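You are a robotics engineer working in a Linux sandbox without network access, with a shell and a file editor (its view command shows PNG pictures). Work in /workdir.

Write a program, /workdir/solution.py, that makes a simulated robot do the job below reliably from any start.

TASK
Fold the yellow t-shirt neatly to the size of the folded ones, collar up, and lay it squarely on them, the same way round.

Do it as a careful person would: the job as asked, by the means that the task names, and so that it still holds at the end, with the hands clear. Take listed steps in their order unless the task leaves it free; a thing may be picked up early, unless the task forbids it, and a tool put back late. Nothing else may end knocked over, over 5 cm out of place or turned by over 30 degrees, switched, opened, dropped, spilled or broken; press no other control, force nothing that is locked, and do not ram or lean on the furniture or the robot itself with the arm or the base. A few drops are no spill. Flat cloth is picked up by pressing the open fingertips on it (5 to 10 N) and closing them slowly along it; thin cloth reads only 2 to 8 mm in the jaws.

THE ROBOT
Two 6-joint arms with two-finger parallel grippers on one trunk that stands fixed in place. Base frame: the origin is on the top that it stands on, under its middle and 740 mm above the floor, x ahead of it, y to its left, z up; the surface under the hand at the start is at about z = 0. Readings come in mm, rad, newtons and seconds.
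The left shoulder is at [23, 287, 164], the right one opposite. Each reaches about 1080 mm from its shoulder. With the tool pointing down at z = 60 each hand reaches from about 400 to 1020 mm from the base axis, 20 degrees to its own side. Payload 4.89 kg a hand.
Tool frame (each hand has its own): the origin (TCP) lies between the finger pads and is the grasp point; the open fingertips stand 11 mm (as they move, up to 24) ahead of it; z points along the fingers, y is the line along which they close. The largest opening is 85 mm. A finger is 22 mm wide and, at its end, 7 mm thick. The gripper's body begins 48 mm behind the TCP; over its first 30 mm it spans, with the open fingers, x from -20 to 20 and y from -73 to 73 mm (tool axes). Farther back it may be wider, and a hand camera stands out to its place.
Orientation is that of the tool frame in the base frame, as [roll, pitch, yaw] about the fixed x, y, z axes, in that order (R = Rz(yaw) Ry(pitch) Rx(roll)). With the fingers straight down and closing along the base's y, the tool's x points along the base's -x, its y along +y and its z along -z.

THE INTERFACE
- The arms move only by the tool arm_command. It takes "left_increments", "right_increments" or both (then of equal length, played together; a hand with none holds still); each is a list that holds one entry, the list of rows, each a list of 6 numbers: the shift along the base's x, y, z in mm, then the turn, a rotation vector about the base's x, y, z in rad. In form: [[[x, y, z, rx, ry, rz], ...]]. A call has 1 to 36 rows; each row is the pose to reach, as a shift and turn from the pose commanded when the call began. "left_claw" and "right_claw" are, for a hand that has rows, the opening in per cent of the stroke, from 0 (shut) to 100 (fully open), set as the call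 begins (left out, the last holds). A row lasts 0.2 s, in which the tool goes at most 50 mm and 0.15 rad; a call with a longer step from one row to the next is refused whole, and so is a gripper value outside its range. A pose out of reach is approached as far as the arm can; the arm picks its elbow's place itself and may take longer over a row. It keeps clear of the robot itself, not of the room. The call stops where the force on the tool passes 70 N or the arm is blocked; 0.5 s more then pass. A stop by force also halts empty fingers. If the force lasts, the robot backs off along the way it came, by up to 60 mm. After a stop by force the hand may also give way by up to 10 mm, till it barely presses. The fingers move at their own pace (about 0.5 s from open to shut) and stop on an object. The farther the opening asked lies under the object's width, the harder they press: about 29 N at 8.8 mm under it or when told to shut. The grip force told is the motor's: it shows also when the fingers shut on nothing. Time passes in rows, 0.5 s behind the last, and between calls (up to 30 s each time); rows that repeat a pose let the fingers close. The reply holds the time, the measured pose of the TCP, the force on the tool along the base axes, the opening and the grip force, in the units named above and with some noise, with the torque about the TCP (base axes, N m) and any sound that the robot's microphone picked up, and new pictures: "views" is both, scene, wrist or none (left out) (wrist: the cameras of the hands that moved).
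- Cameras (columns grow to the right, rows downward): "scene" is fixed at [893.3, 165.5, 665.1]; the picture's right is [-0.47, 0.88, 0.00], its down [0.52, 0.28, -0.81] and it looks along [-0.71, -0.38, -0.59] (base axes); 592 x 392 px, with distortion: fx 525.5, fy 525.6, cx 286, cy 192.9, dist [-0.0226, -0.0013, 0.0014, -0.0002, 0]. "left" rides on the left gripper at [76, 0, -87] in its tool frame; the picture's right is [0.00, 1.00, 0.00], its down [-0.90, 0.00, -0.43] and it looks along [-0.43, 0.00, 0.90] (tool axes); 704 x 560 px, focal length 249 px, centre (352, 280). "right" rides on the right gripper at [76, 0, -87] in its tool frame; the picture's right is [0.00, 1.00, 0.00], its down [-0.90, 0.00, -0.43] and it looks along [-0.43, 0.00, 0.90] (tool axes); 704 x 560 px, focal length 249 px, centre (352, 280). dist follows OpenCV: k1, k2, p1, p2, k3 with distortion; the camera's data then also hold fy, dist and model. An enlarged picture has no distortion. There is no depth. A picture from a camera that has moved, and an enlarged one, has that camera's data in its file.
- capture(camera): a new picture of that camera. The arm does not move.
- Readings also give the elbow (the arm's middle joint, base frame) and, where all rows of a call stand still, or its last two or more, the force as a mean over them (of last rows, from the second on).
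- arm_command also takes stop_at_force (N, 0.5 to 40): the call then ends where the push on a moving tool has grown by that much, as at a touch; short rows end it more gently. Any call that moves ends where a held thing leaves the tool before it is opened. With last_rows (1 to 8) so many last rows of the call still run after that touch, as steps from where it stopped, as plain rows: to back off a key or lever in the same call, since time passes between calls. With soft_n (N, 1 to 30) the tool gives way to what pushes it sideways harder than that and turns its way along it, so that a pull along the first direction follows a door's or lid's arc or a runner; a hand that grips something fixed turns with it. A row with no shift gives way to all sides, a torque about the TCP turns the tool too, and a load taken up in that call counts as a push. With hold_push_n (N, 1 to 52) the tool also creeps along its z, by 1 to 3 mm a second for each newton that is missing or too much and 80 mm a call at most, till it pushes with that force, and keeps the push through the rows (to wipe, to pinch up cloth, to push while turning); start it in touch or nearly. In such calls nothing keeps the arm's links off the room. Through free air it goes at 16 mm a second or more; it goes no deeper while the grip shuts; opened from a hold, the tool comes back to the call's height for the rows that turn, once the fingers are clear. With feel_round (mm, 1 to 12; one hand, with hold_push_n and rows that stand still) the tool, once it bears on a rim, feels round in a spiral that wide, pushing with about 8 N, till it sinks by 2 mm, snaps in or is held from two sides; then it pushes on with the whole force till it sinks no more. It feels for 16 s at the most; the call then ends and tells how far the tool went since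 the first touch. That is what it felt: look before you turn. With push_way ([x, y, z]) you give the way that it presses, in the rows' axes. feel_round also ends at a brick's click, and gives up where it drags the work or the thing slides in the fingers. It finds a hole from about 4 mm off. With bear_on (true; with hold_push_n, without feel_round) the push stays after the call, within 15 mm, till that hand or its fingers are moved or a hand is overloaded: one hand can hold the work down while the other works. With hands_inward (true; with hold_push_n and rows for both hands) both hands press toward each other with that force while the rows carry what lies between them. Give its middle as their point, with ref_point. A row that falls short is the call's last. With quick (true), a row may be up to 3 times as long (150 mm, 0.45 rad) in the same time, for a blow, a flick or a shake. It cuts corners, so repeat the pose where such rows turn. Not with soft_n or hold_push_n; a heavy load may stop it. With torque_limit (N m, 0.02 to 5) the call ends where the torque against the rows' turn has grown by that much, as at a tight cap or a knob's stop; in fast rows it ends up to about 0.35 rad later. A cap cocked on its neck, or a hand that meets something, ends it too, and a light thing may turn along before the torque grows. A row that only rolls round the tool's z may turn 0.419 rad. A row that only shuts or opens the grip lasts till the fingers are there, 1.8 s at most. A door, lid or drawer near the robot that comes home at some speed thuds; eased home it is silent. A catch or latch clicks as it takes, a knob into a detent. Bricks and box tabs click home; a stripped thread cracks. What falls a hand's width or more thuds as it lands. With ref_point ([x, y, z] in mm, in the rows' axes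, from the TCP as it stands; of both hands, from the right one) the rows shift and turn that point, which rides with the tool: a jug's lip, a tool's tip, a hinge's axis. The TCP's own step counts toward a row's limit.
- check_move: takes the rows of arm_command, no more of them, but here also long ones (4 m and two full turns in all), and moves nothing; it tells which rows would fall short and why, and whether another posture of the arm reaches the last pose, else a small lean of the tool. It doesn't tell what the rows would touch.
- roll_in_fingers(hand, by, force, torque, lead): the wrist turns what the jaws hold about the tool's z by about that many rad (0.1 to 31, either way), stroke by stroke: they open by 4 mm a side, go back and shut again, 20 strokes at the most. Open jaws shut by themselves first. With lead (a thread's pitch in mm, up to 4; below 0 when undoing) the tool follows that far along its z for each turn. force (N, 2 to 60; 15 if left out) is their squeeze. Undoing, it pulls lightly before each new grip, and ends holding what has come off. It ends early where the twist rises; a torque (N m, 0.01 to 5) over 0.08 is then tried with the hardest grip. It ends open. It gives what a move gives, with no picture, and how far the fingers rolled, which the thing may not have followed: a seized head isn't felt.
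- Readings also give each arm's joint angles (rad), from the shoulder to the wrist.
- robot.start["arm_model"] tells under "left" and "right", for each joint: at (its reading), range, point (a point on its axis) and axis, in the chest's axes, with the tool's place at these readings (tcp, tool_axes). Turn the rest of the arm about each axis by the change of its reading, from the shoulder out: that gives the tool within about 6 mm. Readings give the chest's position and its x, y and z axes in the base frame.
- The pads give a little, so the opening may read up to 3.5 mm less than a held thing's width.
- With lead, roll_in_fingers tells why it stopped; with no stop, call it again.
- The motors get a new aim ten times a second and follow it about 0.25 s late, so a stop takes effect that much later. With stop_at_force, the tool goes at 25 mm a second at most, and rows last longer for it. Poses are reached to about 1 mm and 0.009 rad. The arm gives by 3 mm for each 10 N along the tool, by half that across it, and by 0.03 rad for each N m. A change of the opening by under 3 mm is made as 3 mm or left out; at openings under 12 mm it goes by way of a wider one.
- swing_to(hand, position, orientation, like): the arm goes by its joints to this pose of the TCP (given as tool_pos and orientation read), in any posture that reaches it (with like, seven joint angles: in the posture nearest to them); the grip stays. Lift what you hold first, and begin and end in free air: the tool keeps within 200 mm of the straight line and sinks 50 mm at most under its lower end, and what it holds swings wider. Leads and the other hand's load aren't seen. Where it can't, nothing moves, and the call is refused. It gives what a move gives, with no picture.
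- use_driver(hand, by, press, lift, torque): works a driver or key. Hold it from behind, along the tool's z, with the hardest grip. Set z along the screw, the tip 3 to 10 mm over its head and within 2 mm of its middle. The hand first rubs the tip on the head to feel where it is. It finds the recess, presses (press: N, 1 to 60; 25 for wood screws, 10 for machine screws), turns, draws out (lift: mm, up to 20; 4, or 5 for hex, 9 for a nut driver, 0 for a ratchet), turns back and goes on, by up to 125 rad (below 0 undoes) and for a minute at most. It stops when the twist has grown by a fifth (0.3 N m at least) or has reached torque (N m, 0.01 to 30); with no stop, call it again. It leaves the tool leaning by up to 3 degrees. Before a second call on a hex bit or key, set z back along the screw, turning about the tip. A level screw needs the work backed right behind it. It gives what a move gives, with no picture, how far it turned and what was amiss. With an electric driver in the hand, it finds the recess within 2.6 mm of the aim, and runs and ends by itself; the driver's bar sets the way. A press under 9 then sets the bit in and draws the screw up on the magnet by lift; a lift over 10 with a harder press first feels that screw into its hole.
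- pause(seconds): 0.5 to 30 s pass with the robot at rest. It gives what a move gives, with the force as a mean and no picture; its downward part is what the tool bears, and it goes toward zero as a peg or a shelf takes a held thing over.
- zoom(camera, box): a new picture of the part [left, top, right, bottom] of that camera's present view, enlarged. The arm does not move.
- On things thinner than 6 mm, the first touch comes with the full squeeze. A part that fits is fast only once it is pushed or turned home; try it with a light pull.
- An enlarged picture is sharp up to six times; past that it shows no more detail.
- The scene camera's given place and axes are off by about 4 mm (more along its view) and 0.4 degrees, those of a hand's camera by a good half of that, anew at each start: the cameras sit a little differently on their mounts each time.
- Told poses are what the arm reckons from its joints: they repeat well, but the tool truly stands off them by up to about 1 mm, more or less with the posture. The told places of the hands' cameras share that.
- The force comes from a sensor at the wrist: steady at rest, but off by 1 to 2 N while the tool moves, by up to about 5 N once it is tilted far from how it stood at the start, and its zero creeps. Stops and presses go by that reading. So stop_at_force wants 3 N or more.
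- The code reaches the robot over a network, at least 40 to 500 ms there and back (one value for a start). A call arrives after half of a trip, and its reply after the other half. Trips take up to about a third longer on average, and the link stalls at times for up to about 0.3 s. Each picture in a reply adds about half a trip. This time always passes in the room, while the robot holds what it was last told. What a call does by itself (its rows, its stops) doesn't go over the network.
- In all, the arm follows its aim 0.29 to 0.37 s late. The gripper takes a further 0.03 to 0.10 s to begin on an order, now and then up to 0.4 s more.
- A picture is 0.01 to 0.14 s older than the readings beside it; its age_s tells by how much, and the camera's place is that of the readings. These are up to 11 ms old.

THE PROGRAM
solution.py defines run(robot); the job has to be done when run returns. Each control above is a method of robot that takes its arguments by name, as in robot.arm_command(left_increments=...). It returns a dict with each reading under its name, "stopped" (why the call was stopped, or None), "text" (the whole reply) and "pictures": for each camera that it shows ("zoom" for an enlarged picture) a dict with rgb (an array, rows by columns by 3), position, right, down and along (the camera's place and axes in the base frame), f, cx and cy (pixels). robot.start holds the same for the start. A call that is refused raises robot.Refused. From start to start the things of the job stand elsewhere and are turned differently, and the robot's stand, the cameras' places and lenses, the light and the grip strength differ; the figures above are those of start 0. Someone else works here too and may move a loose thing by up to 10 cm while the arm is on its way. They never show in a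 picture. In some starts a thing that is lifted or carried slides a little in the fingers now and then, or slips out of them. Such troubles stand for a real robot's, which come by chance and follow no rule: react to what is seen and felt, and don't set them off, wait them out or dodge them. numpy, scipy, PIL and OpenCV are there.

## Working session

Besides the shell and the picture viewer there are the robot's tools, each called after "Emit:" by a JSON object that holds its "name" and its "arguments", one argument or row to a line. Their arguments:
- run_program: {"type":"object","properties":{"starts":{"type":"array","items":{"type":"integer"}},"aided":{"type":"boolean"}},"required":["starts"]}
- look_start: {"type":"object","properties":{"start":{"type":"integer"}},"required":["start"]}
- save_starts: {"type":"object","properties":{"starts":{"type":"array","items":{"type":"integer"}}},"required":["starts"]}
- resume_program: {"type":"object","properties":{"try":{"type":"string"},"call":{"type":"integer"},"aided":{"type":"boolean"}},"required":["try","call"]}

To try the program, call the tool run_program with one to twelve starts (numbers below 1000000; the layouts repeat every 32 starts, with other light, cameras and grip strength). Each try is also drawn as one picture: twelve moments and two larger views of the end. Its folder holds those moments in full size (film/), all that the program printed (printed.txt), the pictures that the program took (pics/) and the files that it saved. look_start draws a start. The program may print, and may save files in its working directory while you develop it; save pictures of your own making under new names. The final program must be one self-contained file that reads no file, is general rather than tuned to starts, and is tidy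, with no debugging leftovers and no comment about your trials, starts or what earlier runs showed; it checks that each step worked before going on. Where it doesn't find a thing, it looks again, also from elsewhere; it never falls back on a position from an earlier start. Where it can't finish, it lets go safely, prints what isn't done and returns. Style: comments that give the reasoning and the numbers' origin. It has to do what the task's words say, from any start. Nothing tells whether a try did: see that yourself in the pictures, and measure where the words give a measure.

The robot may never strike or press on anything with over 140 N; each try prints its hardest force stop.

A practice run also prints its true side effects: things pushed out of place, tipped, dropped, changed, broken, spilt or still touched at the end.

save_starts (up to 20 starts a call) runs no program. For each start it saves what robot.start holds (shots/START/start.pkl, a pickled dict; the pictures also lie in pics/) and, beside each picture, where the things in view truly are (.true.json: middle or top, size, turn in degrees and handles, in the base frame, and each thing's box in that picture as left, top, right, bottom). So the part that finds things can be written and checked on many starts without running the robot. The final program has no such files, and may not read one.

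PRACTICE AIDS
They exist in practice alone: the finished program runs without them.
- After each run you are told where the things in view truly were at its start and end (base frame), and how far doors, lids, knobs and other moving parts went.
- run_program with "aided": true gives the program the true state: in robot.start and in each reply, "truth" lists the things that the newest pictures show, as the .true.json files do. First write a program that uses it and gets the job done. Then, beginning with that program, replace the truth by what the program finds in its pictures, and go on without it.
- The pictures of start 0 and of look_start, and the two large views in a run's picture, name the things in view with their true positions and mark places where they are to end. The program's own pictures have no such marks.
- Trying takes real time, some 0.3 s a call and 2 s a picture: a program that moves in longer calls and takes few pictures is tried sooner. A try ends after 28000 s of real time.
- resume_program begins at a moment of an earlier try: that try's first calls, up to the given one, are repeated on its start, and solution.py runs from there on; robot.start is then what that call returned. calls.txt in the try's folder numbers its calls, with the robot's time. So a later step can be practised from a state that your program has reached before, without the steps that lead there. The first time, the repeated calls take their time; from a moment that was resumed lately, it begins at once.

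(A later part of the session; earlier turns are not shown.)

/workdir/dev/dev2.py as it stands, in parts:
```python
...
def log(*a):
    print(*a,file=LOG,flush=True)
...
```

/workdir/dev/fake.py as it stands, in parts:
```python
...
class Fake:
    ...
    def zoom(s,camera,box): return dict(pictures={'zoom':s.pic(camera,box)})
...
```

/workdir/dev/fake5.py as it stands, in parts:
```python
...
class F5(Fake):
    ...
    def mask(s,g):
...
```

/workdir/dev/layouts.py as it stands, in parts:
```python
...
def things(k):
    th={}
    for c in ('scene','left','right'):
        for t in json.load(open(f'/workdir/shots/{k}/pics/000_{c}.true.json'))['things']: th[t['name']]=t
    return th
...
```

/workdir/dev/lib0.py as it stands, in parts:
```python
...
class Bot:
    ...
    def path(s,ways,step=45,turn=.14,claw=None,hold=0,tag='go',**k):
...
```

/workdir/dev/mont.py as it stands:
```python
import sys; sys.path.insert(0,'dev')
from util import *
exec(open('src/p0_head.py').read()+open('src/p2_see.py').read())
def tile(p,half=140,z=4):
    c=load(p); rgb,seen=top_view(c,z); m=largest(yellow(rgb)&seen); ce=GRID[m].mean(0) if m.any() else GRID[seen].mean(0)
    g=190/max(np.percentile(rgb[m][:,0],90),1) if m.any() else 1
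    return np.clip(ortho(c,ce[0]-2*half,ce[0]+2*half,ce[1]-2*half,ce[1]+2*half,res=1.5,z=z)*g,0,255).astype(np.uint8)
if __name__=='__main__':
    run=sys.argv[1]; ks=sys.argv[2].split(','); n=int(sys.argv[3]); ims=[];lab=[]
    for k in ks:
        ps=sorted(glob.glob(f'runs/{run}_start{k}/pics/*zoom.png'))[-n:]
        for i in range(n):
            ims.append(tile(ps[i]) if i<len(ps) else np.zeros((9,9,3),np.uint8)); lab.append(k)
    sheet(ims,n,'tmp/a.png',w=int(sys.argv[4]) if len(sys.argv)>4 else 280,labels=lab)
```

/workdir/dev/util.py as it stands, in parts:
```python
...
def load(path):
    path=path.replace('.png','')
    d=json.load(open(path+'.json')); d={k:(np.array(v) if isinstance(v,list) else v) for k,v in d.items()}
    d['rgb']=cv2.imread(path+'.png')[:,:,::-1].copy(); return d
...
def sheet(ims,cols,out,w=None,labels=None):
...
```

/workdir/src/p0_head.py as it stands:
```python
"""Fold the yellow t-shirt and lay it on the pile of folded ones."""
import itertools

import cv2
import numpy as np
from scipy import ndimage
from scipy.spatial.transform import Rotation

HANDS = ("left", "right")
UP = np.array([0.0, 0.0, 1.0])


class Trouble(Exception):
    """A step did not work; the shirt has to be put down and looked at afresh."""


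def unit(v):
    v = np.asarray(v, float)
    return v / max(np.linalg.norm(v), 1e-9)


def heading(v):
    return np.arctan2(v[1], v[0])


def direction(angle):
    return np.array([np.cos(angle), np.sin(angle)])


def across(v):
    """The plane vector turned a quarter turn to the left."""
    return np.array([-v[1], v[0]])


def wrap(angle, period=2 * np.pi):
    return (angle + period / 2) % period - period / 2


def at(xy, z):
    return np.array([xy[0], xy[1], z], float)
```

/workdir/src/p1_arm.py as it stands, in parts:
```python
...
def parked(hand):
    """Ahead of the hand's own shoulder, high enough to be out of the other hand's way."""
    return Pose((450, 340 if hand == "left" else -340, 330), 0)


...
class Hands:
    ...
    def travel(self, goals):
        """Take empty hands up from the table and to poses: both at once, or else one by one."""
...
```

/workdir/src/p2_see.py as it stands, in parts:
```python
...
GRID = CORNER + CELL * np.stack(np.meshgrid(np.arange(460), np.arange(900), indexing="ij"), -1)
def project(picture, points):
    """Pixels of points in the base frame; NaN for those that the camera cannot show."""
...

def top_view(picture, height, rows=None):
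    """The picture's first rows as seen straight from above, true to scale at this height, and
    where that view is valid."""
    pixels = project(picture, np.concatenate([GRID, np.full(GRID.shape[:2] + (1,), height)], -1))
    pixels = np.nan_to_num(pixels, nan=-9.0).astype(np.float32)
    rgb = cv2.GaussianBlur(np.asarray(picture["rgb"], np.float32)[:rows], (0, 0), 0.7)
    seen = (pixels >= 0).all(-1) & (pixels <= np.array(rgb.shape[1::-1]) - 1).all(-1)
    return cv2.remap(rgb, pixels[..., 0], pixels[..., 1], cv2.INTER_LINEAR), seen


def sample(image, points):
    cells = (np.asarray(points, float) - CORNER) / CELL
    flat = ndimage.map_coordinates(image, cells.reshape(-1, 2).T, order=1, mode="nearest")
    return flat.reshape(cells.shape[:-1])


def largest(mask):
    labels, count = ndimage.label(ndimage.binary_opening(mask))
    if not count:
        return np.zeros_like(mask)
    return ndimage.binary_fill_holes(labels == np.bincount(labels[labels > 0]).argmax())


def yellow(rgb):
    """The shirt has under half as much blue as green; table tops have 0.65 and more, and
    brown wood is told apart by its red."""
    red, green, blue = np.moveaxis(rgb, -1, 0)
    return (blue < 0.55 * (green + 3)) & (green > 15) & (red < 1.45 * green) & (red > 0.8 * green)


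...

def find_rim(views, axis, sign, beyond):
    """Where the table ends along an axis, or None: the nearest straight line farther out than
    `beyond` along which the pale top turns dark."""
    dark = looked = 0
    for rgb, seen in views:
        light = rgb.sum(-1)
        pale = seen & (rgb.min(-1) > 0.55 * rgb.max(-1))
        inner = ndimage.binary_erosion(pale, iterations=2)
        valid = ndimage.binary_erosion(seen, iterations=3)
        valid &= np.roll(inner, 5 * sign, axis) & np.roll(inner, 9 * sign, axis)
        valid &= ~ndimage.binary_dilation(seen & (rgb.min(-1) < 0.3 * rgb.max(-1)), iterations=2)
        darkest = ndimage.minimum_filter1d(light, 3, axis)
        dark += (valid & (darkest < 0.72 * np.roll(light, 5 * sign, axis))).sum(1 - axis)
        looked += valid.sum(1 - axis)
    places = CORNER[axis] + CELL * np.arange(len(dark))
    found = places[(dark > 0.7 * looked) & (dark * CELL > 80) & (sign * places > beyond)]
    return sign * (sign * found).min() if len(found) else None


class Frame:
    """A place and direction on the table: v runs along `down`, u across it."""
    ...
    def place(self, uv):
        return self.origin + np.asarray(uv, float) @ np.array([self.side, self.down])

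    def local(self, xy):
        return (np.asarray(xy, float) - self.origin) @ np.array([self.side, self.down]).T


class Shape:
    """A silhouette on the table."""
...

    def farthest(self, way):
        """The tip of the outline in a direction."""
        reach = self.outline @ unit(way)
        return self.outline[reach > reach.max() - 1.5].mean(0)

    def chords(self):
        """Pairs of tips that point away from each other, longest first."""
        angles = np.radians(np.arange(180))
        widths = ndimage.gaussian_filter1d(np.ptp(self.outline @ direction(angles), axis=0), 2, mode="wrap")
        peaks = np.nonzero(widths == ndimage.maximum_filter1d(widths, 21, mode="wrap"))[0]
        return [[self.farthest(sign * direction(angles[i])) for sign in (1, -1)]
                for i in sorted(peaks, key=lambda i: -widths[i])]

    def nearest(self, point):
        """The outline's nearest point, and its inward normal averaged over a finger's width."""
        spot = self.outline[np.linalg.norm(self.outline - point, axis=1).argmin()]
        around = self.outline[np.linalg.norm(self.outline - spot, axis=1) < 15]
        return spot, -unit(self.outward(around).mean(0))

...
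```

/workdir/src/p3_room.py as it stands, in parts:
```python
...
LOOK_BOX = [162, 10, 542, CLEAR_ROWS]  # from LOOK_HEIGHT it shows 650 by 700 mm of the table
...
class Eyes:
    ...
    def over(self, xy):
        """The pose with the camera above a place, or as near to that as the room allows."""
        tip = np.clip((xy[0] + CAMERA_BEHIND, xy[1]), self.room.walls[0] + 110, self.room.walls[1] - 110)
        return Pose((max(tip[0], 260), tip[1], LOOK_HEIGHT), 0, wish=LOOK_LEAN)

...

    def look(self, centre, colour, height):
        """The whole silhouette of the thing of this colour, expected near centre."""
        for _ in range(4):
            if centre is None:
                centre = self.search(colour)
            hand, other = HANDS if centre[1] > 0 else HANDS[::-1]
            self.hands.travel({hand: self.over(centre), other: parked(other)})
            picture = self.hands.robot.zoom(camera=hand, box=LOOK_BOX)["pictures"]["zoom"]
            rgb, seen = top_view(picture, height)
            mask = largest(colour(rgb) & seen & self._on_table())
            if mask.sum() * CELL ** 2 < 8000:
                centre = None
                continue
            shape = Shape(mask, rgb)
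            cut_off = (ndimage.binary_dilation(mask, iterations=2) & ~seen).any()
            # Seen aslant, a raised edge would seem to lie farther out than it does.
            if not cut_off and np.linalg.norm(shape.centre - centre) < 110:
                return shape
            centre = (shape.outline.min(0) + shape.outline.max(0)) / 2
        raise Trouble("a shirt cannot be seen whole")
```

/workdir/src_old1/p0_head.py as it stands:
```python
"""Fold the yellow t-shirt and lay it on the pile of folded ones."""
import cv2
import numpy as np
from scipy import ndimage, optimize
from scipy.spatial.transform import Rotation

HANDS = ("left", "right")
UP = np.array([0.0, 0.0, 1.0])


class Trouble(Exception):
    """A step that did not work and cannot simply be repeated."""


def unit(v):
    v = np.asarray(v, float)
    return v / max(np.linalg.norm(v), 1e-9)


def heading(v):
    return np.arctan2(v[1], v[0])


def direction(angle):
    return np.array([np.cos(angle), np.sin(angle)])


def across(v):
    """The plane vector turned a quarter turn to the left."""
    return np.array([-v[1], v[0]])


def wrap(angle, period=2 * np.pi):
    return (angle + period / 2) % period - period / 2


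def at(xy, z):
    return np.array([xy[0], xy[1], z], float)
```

```bash
cd /workdir; for k in 6 76; do cut -c1-260 runs/014_start$k/log.txt | tail -n +6; done; for k in 12 38 44 70 108 134 140 172; do grep noroom runs/014_start$k/log.txt | cut -c1-330; done
```

```text
  #5 zoom 0r {'camera': 'right'} real 2/21 t None 
@ room table=[[-220, -526], [730, 900]] pile=[255, -246] angle=149.0 size=[184, 222] cpu=2
@ goals n=91 best=[[0, 0, 409, 100], [0, 15, 409, 77], [0, 15, 409, 102]] cpu=6
  #6 arm_ 7r {'claw': 47} real 8/33 t 13.2 | l [436, 230, 524] F[0, 0, 0] o39.9 | r [436, -230, 524] F[0, 0, 0] o40.3 
  #7 capt 0r {'camera': 'left'} real 2/35 t None 
  #8 capt 0r {'camera': 'right'} real 2/37 t None 
  #9 arm_ 7r {'claw': 47} real 6/44 t 16.6 | l [282, 54, 524] F[0, 1, 0] o39.9 | r [453, -338, 354] F[-1, 0, 0] o40.3 
  #10 zoom 0r {'camera': 'left'} real 1/45 t None 
@ spread area=34488.0 misfit=237.3 print=0.0 at=[-188, -29] angle=207.9 cpu=7
@ chords l=[266] cpu=7
@ plan gap=16.9 cost=0.7 yaw=[[10, 0], [10, 0]] end=[[538, 451, 10], [538, -49, 10]] lean=[[0, 0], [0, 0]] cpu=10
  #11 arm_ 12r {'claw': 35} real 16/65 t 22.9 | l [226, 171, 65] F[1, 0, 0] o30.0 | r [267, -63, 64] F[0, 0, 0] o30.4 
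  #12 arm_ 7r {} real 51/115 t 25.0 | l [228, 171, 28] F[0, 0, 4] o30.0 | r [267, -62, 28] F[0, 0, 3] o30.4 
  #13 arm_ 1r {'hold_push_n': 7, 'claw': 0} real 167/283 t 30.8 | l [228, 171, 28] F[-1, 1, 7] o2.6 | r [267, -62, 28] F[0, 1, 6] o3.6 
  #14 arm_ 13r {'views': 'scene'} real 118/401 t 34.8 | l [177, 370, 396] F[-1, -22, 2] o5.0 | r [166, 37, 402] F[-1, 22, 0] o2.6 
  #15 arm_ 15r {'stop_at_force': 3, 'views': 'scene'} real 30/431 t 36.0 | l [177, 368, 396] F[-2, -16, 2] o4.3 | r [166, 39, 404] F[-1, 18, -1] o2.6 stopped in row 3 (left hand): the force on the tool changed by as much as was asked; the commanded pose now li
@ noroom -1 {'left': ([162, 368, 378], -1, [-1, 40]), 'right': ([162, 35, 381], 0, [-11, 8])} -> {'left': [([528, 364, 22], 0, [0, 0]), ([538, 364, 10], 0, [0, 0])], 'right': [([528, 38, 22], 0, [0, 0]), ([538, 38, 10], 0, [0, 0])]}
@ trouble why=the arms have no room for a move cpu=10
  #16 arm_ 12r {} real 74/505 t 39.3 | l [402, 267, 84] F[-1, -16, 0] o4.0 | r [402, -65, 85] F[0, 18, 1] o2.3 
  #17 arm_ 1r {'claw': 47} real 37/543 t 40.9 | l [402, 267, 84] F[0, 0, 0] o39.9 | r [403, -66, 85] F[0, 0, 0] o40.3 
  #18 arm_ 12r {'claw': 47} real 18/561 t 44.1 | l [469, 104, 524] F[0, 1, 0] o39.9 | r [452, -344, 352] F[-1, 0, 0] o40.3 
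  #19 zoom 0r {'camera': 'left'} real 3/563 t None 
  #5 zoom 0r {'camera': 'right'} real 2/24 t None 
@ room table=[[-220, -526], [650, 900]] pile=[229, -241] angle=170.2 size=[184, 224] cpu=2
@ goals n=30 best=[[28, 0, 409, 125], [28, 0, 409, 150], [28, 0, 409, 175]] cpu=4
  #6 arm_ 7r {'claw': 47} real 8/38 t 13.5 | l [436, 231, 524] F[0, 0, 0] o40.5 | r [437, -230, 524] F[0, 0, 0] o40.8 
  #7 capt 0r {'camera': 'left'} real 3/40 t None 
  #8 capt 0r {'camera': 'right'} real 2/42 t None 
  #9 arm_ 7r {'claw': 47} real 6/52 t 17.9 | l [264, 66, 524] F[0, 0, 0] o40.5 | r [452, -338, 354] F[0, 0, 0] o40.8 
  #10 zoom 0r {'camera': 'left'} real 2/54 t None 
@ spread area=34620.0 misfit=237.5 print=0.0 at=[-144, -163] angle=230.3 cpu=6
@ chords l=[268] cpu=6
@ plan gap=19.4 cost=0.9 yaw=[[77, 45], [77, 45]] end=[[538, 406, 10], [538, -54, 10]] lean=[[0, 0], [0, 0]] cpu=8
  #11 arm_ 15r {'claw': 35} real 13/73 t 24.6 | l [159, 175, 66] F[0, 0, 0] o30.5 | r [287, -22, 64] F[-1, 0, 0] o29.5 
  #12 arm_ 7r {} real 31/105 t 27.0 | l [159, 177, 28] F[0, 0, 1] o30.5 | r [287, -22, 28] F[0, 0, 4] o30.0 
  #13 arm_ 1r {'hold_push_n': 7, 'claw': 0} real 86/190 t 29.2 | l [159, 177, 27] F[-1, 1, 7] o3.5 | r [287, -22, 28] F[-1, 1, 8] o4.0 
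  #14 arm_ 13r {'views': 'scene'} real 151/342 t 32.7 | l [178, 347, 396] F[2, -18, -1] o3.5 | r [167, 10, 402] F[-1, 15, -1] o4.0 
  #15 arm_ 11r {'stop_at_force': 3, 'views': 'scene'} real 58/399 t 34.5 | l [178, 348, 396] F[2, -15, -1] o3.5 | r [165, 10, 404] F[-2, 13, -1] o4.0 stopped in row 3 (right hand): the force on the tool changed by as much as was asked; the commanded pose now l
  #16 arm_ 19r {} real 126/525 t 39.5 | l [538, 343, 34] F[0, -9, 0] o3.5 | r [538, 8, 35] F[-1, 9, 1] o3.5 
  #17 arm_ 1r {'claw': 31} real 38/563 t 41.3 | l [538, 343, 34] F[0, 0, 0] o26.5 | r [539, 8, 35] F[0, 0, 0] o25.5 
  #18 arm_ 14r {'claw': 47} real 25/589 t 45.1 | l [431, 179, 524] F[0, 0, 0] o40.5 | r [452, -341, 351] F[-1, 0, 0] o39.5 
  #19 zoom 0r {'camera': 'left'} real 3/591 t None 
@ spread area=108584.0 misfit=5.0 print=0.0 at=[580, 220] angle=205.9 cpu=9
@ chords l=[437, 436] cpu=9
@ plan gap=8.0 cost=1.9 yaw=[[-74, -45], [-74, -45]] end=[[171, -113, 10], [631, -113, 10]] lean=[[0, 0], [0, -50]] cpu=11
  #20 arm_ 17r {'claw': 35} real 13/608 t 53.0 | l [194, 215, 65] F[0, 0, 0] o30.5 | r [550, 28, 64] F[0, 0, 0] o29.5 
  #21 arm_ 7r {} real 20/628 t 55.3 | l [194, 214, 28] F[0, -1, 0] o30.5 | r [550, 28, 28] F[0, 0, 2] o29.5 
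  #22 arm_ 1r {'hold_push_n': 7, 'claw': 0} real 26/654 t 57.0 | l [194, 215, 28] F[0, -2, 7] o2.5 | r [550, 28, 28] F[-2, -1, 7] o4.8 
  #23 arm_ 12r {'views': 'scene'} real 46/700 t 60.4 | l [204, 249, 395] F[1, -1, -2] o2.5 | r [592, 261, 398] F[-2, 0, 0] o4.8 
  #24 arm_ 6r {'stop_at_force': 3, 'views': 'scene'} real 30/731 t 63.2 | l [175, 250, 396] F[3, -1, -1] o2.5 | r [615, 261, 393] F[-4, 1, 1] o4.8 stopped in row 6 (right hand): the force on the tool changed by as much as was asked; the commanded pose now lies
  #25 arm_ 19r {} real 53/784 t 68.2 | l [172, -113, 35] F[1, 0, 0] o2.5 | r [612, -112, 28] F[-4, 2, 7] o4.5 
  #26 arm_ 1r {'claw': 31} real 25/809 t 70.4 | l [172, -113, 34] F[2, 0, 0] o26.5 | r [611, -112, 30] F[-2, 0, 5] o26.5 
@ trouble why=the shirt does not come to lie flat cpu=11
  #27 arm_ 1r {'claw': 47} real 14/823 t 71.7 | l [172, -113, 34] F[1, 1, 0] o40.0 | r [611, -112, 29] F[-2, 0, 4] o42.0 
  #28 arm_ 18r {'claw': 47} real 25/848 t 76.5 | l [467, 59, 524] F[0, 0, 0] o40.5 | r [453, -338, 351] F[0, 0, -1] o40.5 
  #29 zoom 0r {'camera': 'left'} real 2/850 t None 
@ noroom -1 {'left': ([161, 365, 378], -1, [-1, 40]), 'right': ([163, 37, 381], 0, [-11, 8])} -> {'left': [([528, 361, 22], 0, [0, 0]), ([538, 361, 10], 0, [0, 0])], 'right': [([528, 40, 22], 0, [0, 0]), ([538, 40, 10], 0, [0, 0])]}
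@ noroom -1 {'left': ([164, 374, 377], -90, [-1, 40]), 'right': ([161, 29, 380], 90, [-6, 14])} -> {'left': [([528, 370, 22], -90, [0, 0]), ([538, 370, 10], -90, [0, 0])], 'right': [([528, 32, 22], 90, [0, 0]), ([538, 32, 10], 90, [0, 0])]}
@ noroom -1 {'left': ([163, 374, 378], -90, [-1, 40]), 'right': ([161, 27, 380], 90, [-7, 14])} -> {'left': [([528, 371, 22], -90, [0, 0]), ([538, 371, 10], -90, [0, 0])], 'right': [([528, 31, 22], 90, [0, 0]), ([538, 31, 10], 90, [0, 0])]}
@ noroom -44 {'left': ([498, -124, 376], -106, [0, 2]), 'right': ([175, -35, 379], 75, [-14, 7])} -> {'left': [([590, 232, 22], -105, [0, -24]), ([593, 241, 10], -105, [0, -24])], 'right': [([274, 316, 22], 75, [21, 12]), ([277, 326, 10], 75, [21, 12])]}
@ noroom -1 {'left': ([161, 361, 377], -89, [-4, 40]), 'right': ([161, 41, 382], 90, [-4, 14])} -> {'left': [([528, 357, 22], -90, [0, 0]), ([538, 357, 10], -90, [0, 0])], 'right': [([528, 45, 22], 90, [0, 0]), ([538, 45, 10], 90, [0, 0])]}
@ noroom -15 {'left': ([161, 416, 377], -1, [-3, 40]), 'right': ([163, 87, 381], 0, [-1, 7])} -> {'left': [([528, 411, 22], 0, [0, 0]), ([538, 411, 10], 0, [0, 0])], 'right': [([528, 91, 22], 0, [0, 0]), ([538, 91, 10], 0, [0, 0])]}
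@ noroom -20 {'left': ([160, 406, 377], -1, [-4, 41]), 'right': ([162, 96, 382], 1, [5, 1])} -> {'left': [([528, 402, 22], 0, [0, 0]), ([538, 402, 10], 0, [0, 0])], 'right': [([528, 100, 22], 0, [0, 0]), ([538, 100, 10], 0, [0, 0])]}
@ noroom -1 {'left': ([162, 370, 377], -89, [-1, 40]), 'right': ([162, 32, 381], 90, [-6, 14])} -> {'left': [([528, 366, 22], -90, [0, 0]), ([538, 366, 10], -90, [0, 0])], 'right': [([528, 36, 22], 90, [0, 0]), ([538, 36, 10], 90, [0, 0])]}
```

```bash
cd /workdir && python3 - <<'E'
import sys; sys.path.insert(0,'dev')
from util import *
ims=[];lab=[]
for k in (6,12,38,44,70,76,102,108,134,140,166,172):
    ps=sorted(glob.glob(f'runs/014_start{k}/pics/*scene.png'))
    ps=[p for p in ps if not p.endswith('000_scene.png')]
    im=cv2.imread(ps[min(1,len(ps)-1)])[:,:,::-1] if ps else np.zeros((392,592,3),np.uint8)
    ims.append(np.clip(im*(220/max(np.percentile(im,97),1)),0,255).astype(np.uint8)); lab.append(k)
sheet(ims,4,'tmp/a.png',w=400,labels=lab)
E
```

```text
(no output)
```

View /workdir/tmp/a.png

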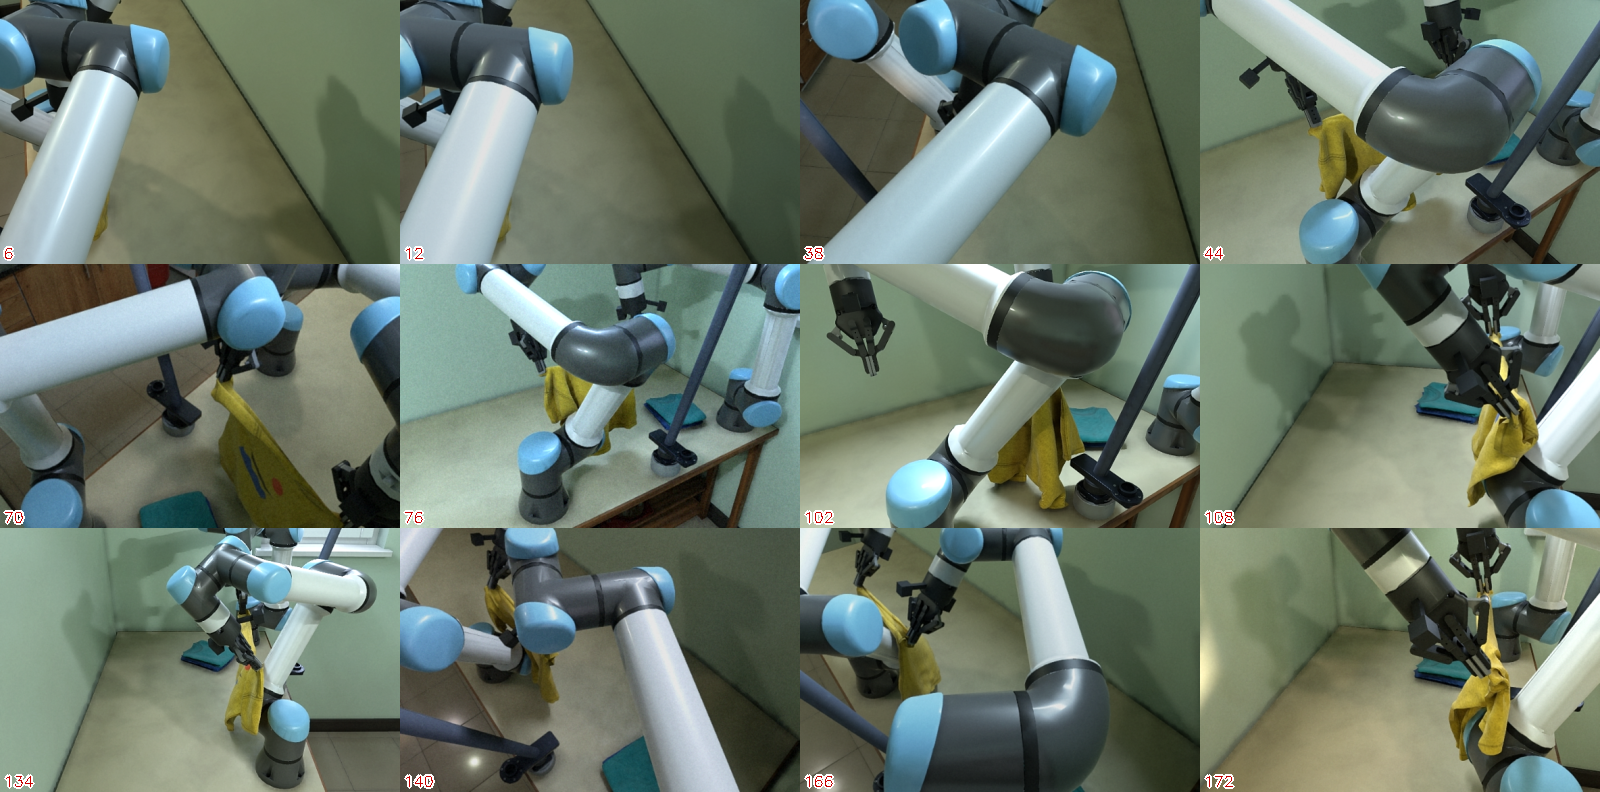

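```bash
cd /workdir && python3 dev/mont.py 014 76,166 2 400; grep '^@ spread' runs/014_start{76,166}/log.txt | cut -c1-150; grep -h '#1[345]' runs/014_start{102,140,70}/log.txt | cut -c1-200
```

```text
runs/014_start76/log.txt:@ spread area=34620.0 misfit=237.5 print=0.0 at=[-144, -163] angle=230.3 cpu=6
runs/014_start76/log.txt:@ spread area=108584.0 misfit=5.0 print=0.0 at=[580, 220] angle=205.9 cpu=9
runs/014_start166/log.txt:@ spread area=34276.0 misfit=237.2 print=0.0 at=[-191, -25] angle=207.9 cpu=7
runs/014_start166/log.txt:@ spread area=102284.0 misfit=4.4 print=0.0 at=[576, 394] angle=226.3 cpu=10
  #13 arm_ 1r {'hold_push_n': 7, 'claw': 0} real 270/383 t 32.1 | l [228, 156, 29] F[0, 0, 6] o2.7 | r [260, -45, 28] F[-1, 0, 7] o4.8 
  #14 arm_ 14r {'views': 'scene'} real 149/533 t 35.7 | l [225, 431, 400] F[0, 0, -1] o0.0 | r [132, 92, 401] F[-1, 1, 0] o4.4 stopped in row 14 (left hand): the held thing left the tool; the commande
  #15 arm_ 7r {'claw': 47} real 70/603 t 38.2 | l [454, 340, 354] F[0, 1, 0] o40.1 
  #13 arm_ 1r {'hold_push_n': 7, 'claw': 0} real 99/227 t 27.2 | l [174, 151, 30] F[-1, 0, 7] o3.7 | r [268, 1, 29] F[0, 0, 6] o4.4 
  #14 arm_ 14r {'views': 'scene'} real 146/373 t 30.7 | l [177, 414, 396] F[-3, -50, 0] o3.3 | r [163, 88, 404] F[1, 49, -1] o3.7 
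  #15 arm_ 9r {'stop_at_force': 3, 'views': 'scene'} real 32/405 t 31.9 | l [176, 408, 395] F[-2, -32, 1] o3.0 | r [162, 94, 406] F[0, 31, -1] o2.2 stopped in row 2 (left hand): the force on the tool 
  #13 arm_ 1r {'hold_push_n': 7, 'claw': 0} real 178/315 t 37.9 | l [227, 173, 28] F[0, 0, 7] o3.3 | r [263, -61, 28] F[0, 0, 6] o4.8 
  #14 arm_ 23r {'views': 'scene'} real 165/480 t 44.1 | l [500, -124, 400] F[-17, 6, 0] o2.4 | r [177, -29, 402] F[17, -5, -1] o3.3 
  #15 arm_ 15r {'stop_at_force': 3, 'views': 'scene'} real 30/510 t 45.6 | l [499, -124, 400] F[-14, 4, 0] o2.4 | r [178, -30, 402] F[14, -4, 0] o3.3 stopped in row 3 (right hand): the force on the to
```

View /workdir/tmp/a.png

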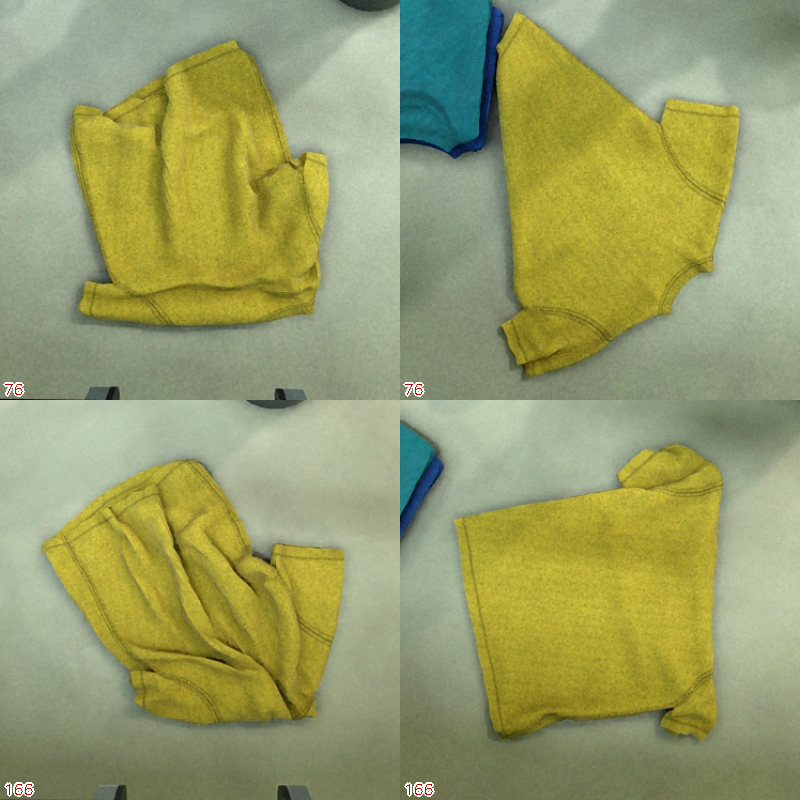

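```bash
cd /workdir && cat > dev/t_stereo.py <<'E'
import sys; sys.path.insert(0,'dev')
from layouts import things
from util import *
exec(open('src/p0_head.py').read()+open('src/p2_see.py').read())
def relief(pics,mask):
    levels=np.arange(0,72,4.); sc=[]
    i,j=np.nonzero(mask); box=np.s_[max(i.min()-9,0):i.max()+10,max(j.min()-9,0):j.max()+10]; G=GRID[box]; w=ndimage.binary_erosion(mask,iterations=1)[box].astype(np.float32)
    blur=lambda a,s: cv2.GaussianBlur(a*w,(0,0),s)/np.maximum(cv2.GaussianBlur(w,(0,0),s),1e-3)
    for z in levels:
        v=[]
        for p in pics:
            uv=np.nan_to_num(project(p,np.dstack([G,np.full(G.shape[:2],z)])),nan=-9).astype(np.float32)
            g=cv2.remap(cv2.GaussianBlur(np.log(p['rgb'][...,:2].sum(-1,dtype=np.float32)+5),(0,0),.7),uv[...,0],uv[...,1],cv2.INTER_LINEAR)
            v.append(g-blur(g,2.5))
        a,b=v; sc.append(blur(a*b,4)/np.sqrt(blur(a*a,4)*blur(b*b,4)+1e-12))
    H=np.zeros(mask.shape,np.float32); H[box]=levels[np.argmax(sc,0)]; return H*mask
ims=[];lab=[]
for k in (6,12,38,44,70,76,102,108,134,140,166,172):
    ps=sorted(glob.glob(f'runs/014_start{k}/pics/*.png')); z=[p for p in ps if 'zoom' in p][1]; l=[p for p in ps if 'left' in p][-1]
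    c=load(z); d=load(l); t=things(k)['yellow t-shirt']; C=np.array(t['corners'])[:,:2]; oc=np.array(t['own_corners'])[:,:2]
    i,j=max(((i,j) for i in range(4) for j in range(4)),key=lambda ij:np.linalg.norm(C[ij[0]]-C[ij[1]]))
    A,B=sorted([C[i],C[j]],key=lambda p:np.linalg.norm(oc[2:]-p,axis=1).min()); F=Frame(A,heading(B-A))
    rgb,seen=top_view(c,4); S=Shape(largest(yellow(rgb)&seen),rgb); H=relief([c,d],S.mask)
    out=[]
    for n,p in dict(A=(12,1),B=(5,246),C=(-123,236),D=(57,60),E=(82,140)).items():
        tip=S.nearest(F.place(p))[0]; near=S.mask&(np.linalg.norm(GRID-tip,axis=-1)<40); out.append(f'{n}:{np.median(H[near]):.0f}/{H[near].mean():.0f}')
    print(k,out)
    U,V=np.meshgrid(np.arange(-170,110,1.),np.arange(-30,290,1.)); im=sample(H,F.place(np.stack([U,V],-1)))
    ims.append(cv2.applyColorMap(np.clip(im*3.5,0,255).astype(np.uint8),cv2.COLORMAP_TURBO)[:,:,::-1]); lab.append(k)
sheet(ims,6,'tmp/a.png',w=200,labels=lab)
E
python3 dev/t_stereo.py
```

```text
6 ['A:28/28', 'B:24/23', 'C:24/25', 'D:36/41', 'E:52/48']
12 ['A:28/30', 'B:20/20', 'C:24/25', 'D:28/26', 'E:32/38']
38 ['A:28/30', 'B:24/24', 'C:24/26', 'D:40/41', 'E:36/32']
44 ['A:28/28', 'B:20/17', 'C:24/25', 'D:24/25', 'E:40/42']
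70 ['A:28/29', 'B:28/24', 'C:24/26', 'D:24/28', 'E:48/47']
76 ['A:32/30', 'B:20/18', 'C:28/32', 'D:28/28', 'E:40/44']
102 ['A:28/26', 'B:16/17', 'C:24/24', 'D:28/30', 'E:32/28']
108 ['A:28/28', 'B:20/19', 'C:24/25', 'D:24/25', 'E:36/41']
134 ['A:24/27', 'B:24/22', 'C:24/25', 'D:28/33', 'E:44/44']
140 ['A:24/24', 'B:12/14', 'C:20/20', 'D:24/24', 'E:36/36']
166 ['A:28/26', 'B:20/21', 'C:24/25', 'D:24/28', 'E:44/39']
172 ['A:32/32', 'B:20/17', 'C:28/30', 'D:32/33', 'E:52/51']
```

View /workdir/tmp/a.png

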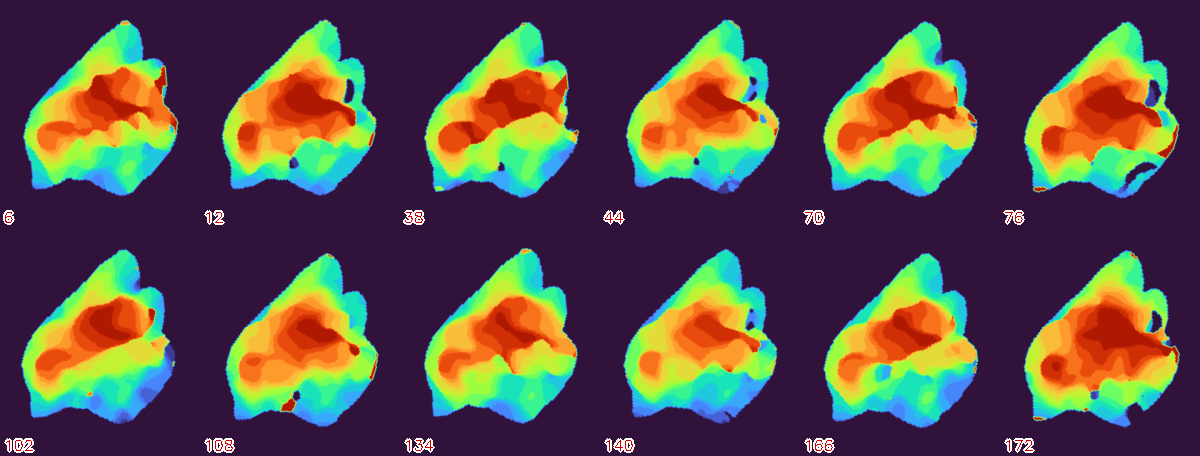

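```bash
cd /workdir && python3 - <<'E'
import re
p='src/p2_see.py'; s=open(p).read()
a=s.index("    def chords(self):"); b=s.index("    def nearest(self, point):")
s=s[:a]+'''    def tips(self):
        """The points of the outline that stand farther from the middle than their neighbours."""
        reach = ndimage.gaussian_filter1d(np.linalg.norm(self.outline - self.centre, axis=1), 2, mode="wrap")
        return self.outline[reach == ndimage.maximum_filter1d(reach, 25, mode="wrap")]

'''+s[b:]
a=s.index("    def farthest(self, way):"); b=s.index("    def tips(self):")
s=s[:a]+s[b:]
s=s.replace('''def find_rim(views''','''def relief(pictures, mask):
    """The cloth's height at each cell of a mask: that at which two pictures of it, taken from
    different places, show the same grain."""
    box = ndimage.find_objects(mask.astype(int))[0]
    weight = ndimage.binary_erosion(mask)[box].astype(np.float32)

    def blur(image, size):
        return (cv2.GaussianBlur(image * weight, (0, 0), size)
                / np.maximum(cv2.GaussianBlur(weight, (0, 0), size), 1e-3))

    levels, likeness = np.arange(0, 80, 4.0), []
    for level in levels:
        lights = [np.log(top_view(picture, level, box=box)[0].sum(-1) + 5) for picture in pictures]
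        a, b = (light - blur(light, 2.5) for light in lights)
        likeness.append(blur(a * b, 4) / np.sqrt(blur(a * a, 4) * blur(b * b, 4) + 1e-12))
    return levels[np.argmax(likeness, 0)][mask[box]]


def find_rim(views''')
s=s.replace('''def top_view(picture, height, rows=None):''','''def top_view(picture, height, rows=None, box=...):''')
s=s.replace("np.concatenate([GRID, np.full(GRID.shape[:2] + (1,), height)], -1))","np.insert(GRID[box], 2, height, axis=-1))")
open(p,'w').write(s)

p='src/p3_room.py'; s=open(p).read()
s=s.replace('''    def look(self, centre, colour, height):''','''    def _picture(self, hand, xy):
        other = HANDS[1 - HANDS.index(hand)]
        self.hands.travel({hand: self.over(xy), other: parked(other)})
        return self.hands.robot.zoom(camera=hand, box=LOOK_BOX)["pictures"]["zoom"]

    def heights(self, shape):
        """The heights of a shape's points. One camera takes both views, so its errors cancel."""
        hand = "left" if shape.centre[1] > 0 else "right"
        return relief([self._picture(hand, shape.centre + (0, y)) for y in (-80, 80)], shape.mask)

    def look(self, centre, colour, height):''')
s=s.replace('''            hand, other = HANDS if centre[1] > 0 else HANDS[::-1]
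            self.hands.travel({hand: self.over(centre), other: parked(other)})
            picture = self.hands.robot.zoom(camera=hand, box=LOOK_BOX)["pictures"]["zoom"]
            rgb, seen = top_view(picture, height)
''','''            rgb, seen = top_view(self._picture("left" if centre[1] > 0 else "right", centre), height)
''')
open(p,'w').write(s)
E
cat > dev/t_stereo2.py <<'E'
import sys; sys.path.insert(0,'dev')
from layouts import things
from util import *
exec(open('src/p0_head.py').read()+open('src/p2_see.py').read())
for k in (6,12,38,44,70,76,102,108,134,140,166,172):
    ps=sorted(glob.glob(f'runs/014_start{k}/pics/*.png')); z=[p for p in ps if 'zoom' in p][1]; l=[p for p in ps if 'left' in p][-1]
    c=load(z); d=load(l); t=things(k)['yellow t-shirt']; C=np.array(t['corners'])[:,:2]; oc=np.array(t['own_corners'])[:,:2]
    i,j=max(((i,j) for i in range(4) for j in range(4)),key=lambda ij:np.linalg.norm(C[ij[0]]-C[ij[1]]))
    A,B=sorted([C[i],C[j]],key=lambda p:np.linalg.norm(oc[2:]-p,axis=1).min()); F=Frame(A,heading(B-A))
    rgb,seen=top_view(c,4); S=Shape(largest(yellow(rgb)&seen),rgb); H=relief([c,d],S.mask)
    T=S.tips(); o=[]
    for R in (60,75):
        h=[H[np.linalg.norm(S.points-t,axis=1)<R].mean() for t in T]
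        sc=sorted(((np.linalg.norm(T[i]-T[j])-5*(h[i]+h[j]),i,j) for i in range(len(T)) for j in range(i)),reverse=True)
        o.append([(round(s-sc[0][0]),i,j) for s,i,j in sc[:3]])
    print(k,[(*F.local(t).round().astype(int).tolist(),round(x)) for t,x in zip(T,h)],o)
E
python3 dev/t_stereo2.py
```

```text
6 [(74, 163, 43), (55, 57, 46), (7, -1, 33), (-123, 232, 43), (6, 242, 25)] [[(0, 4, 2), (-83, 3, 2), (-127, 4, 1)], [(0, 4, 2), (-65, 3, 2), (-114, 4, 1)]]
12 [(71, 165, 39), (51, 55, 40), (8, -1, 38), (-125, 231, 43), (5, 241, 28)] [[(0, 4, 2), (-53, 3, 2), (-60, 4, 1)], [(0, 4, 2), (-52, 3, 2), (-62, 4, 1)]]
38 [(75, 172, 37), (57, 61, 49), (10, 2, 34), (-121, 236, 41), (6, 245, 26)] [[(0, 4, 2), (-48, 3, 2), (-95, 2, 0)], [(0, 4, 2), (-49, 3, 2), (-115, 2, 0)]]
44 [(79, 150, 40), (57, 57, 40), (12, -1, 36), (-119, 228, 39), (9, 239, 28)] [[(0, 4, 2), (-37, 3, 2), (-65, 4, 1)], [(0, 4, 2), (-32, 3, 2), (-68, 3, 1)]]
70 [(74, 166, 43), (54, 59, 47), (7, 2, 34), (-123, 235, 40), (5, 244, 26)] [[(0, 4, 2), (-41, 3, 2), (-130, 4, 1)], [(0, 4, 2), (-48, 3, 2), (-118, 4, 1)]]
76 [(74, 170, 43), (56, 60, 40), (11, 2, 38), (-122, 236, 43), (5, 245, 33)] [[(0, 4, 2), (-30, 3, 2), (-53, 3, 1)], [(0, 4, 2), (-23, 3, 2), (-53, 3, 1)]]
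102 [(69, 175, 29), (53, 60, 45), (6, 1, 32), (-124, 233, 39), (7, 241, 20)] [[(0, 4, 2), (-86, 3, 2), (-95, 2, 0)], [(0, 4, 2), (-70, 3, 2), (-97, 2, 0)]]
108 [(72, 176, 39), (56, 64, 39), (10, 7, 36), (-120, 235, 39), (8, 246, 29)] [[(0, 4, 2), (-20, 3, 2), (-52, 3, 1)], [(0, 4, 2), (-24, 3, 2), (-58, 3, 1)]]
134 [(75, 159, 42), (55, 57, 43), (9, 1, 33), (-123, 232, 42), (4, 241, 27)] [[(0, 4, 2), (-65, 3, 2), (-97, 4, 1)], [(0, 4, 2), (-54, 3, 2), (-97, 4, 1)]]
140 [(72, 167, 35), (56, 60, 37), (9, 1, 33), (-122, 232, 37), (8, 242, 21)] [[(0, 4, 2), (-69, 3, 2), (-78, 4, 1)], [(0, 4, 2), (-53, 3, 2), (-72, 4, 1)]]
166 [(72, 178, 34), (56, 66, 44), (9, 6, 32), (-122, 238, 37), (7, 248, 21)] [[(0, 4, 2), (-57, 3, 2), (-107, 2, 0)], [(0, 4, 2), (-59, 3, 2), (-115, 4, 1)]]
172 [(77, 167, 42), (57, 62, 42), (9, 3, 40), (-121, 238, 45), (8, 246, 29)] [[(0, 4, 2), (-63, 4, 1), (-83, 3, 2)], [(0, 4, 2), (-58, 3, 2), (-65, 4, 1)]]
```

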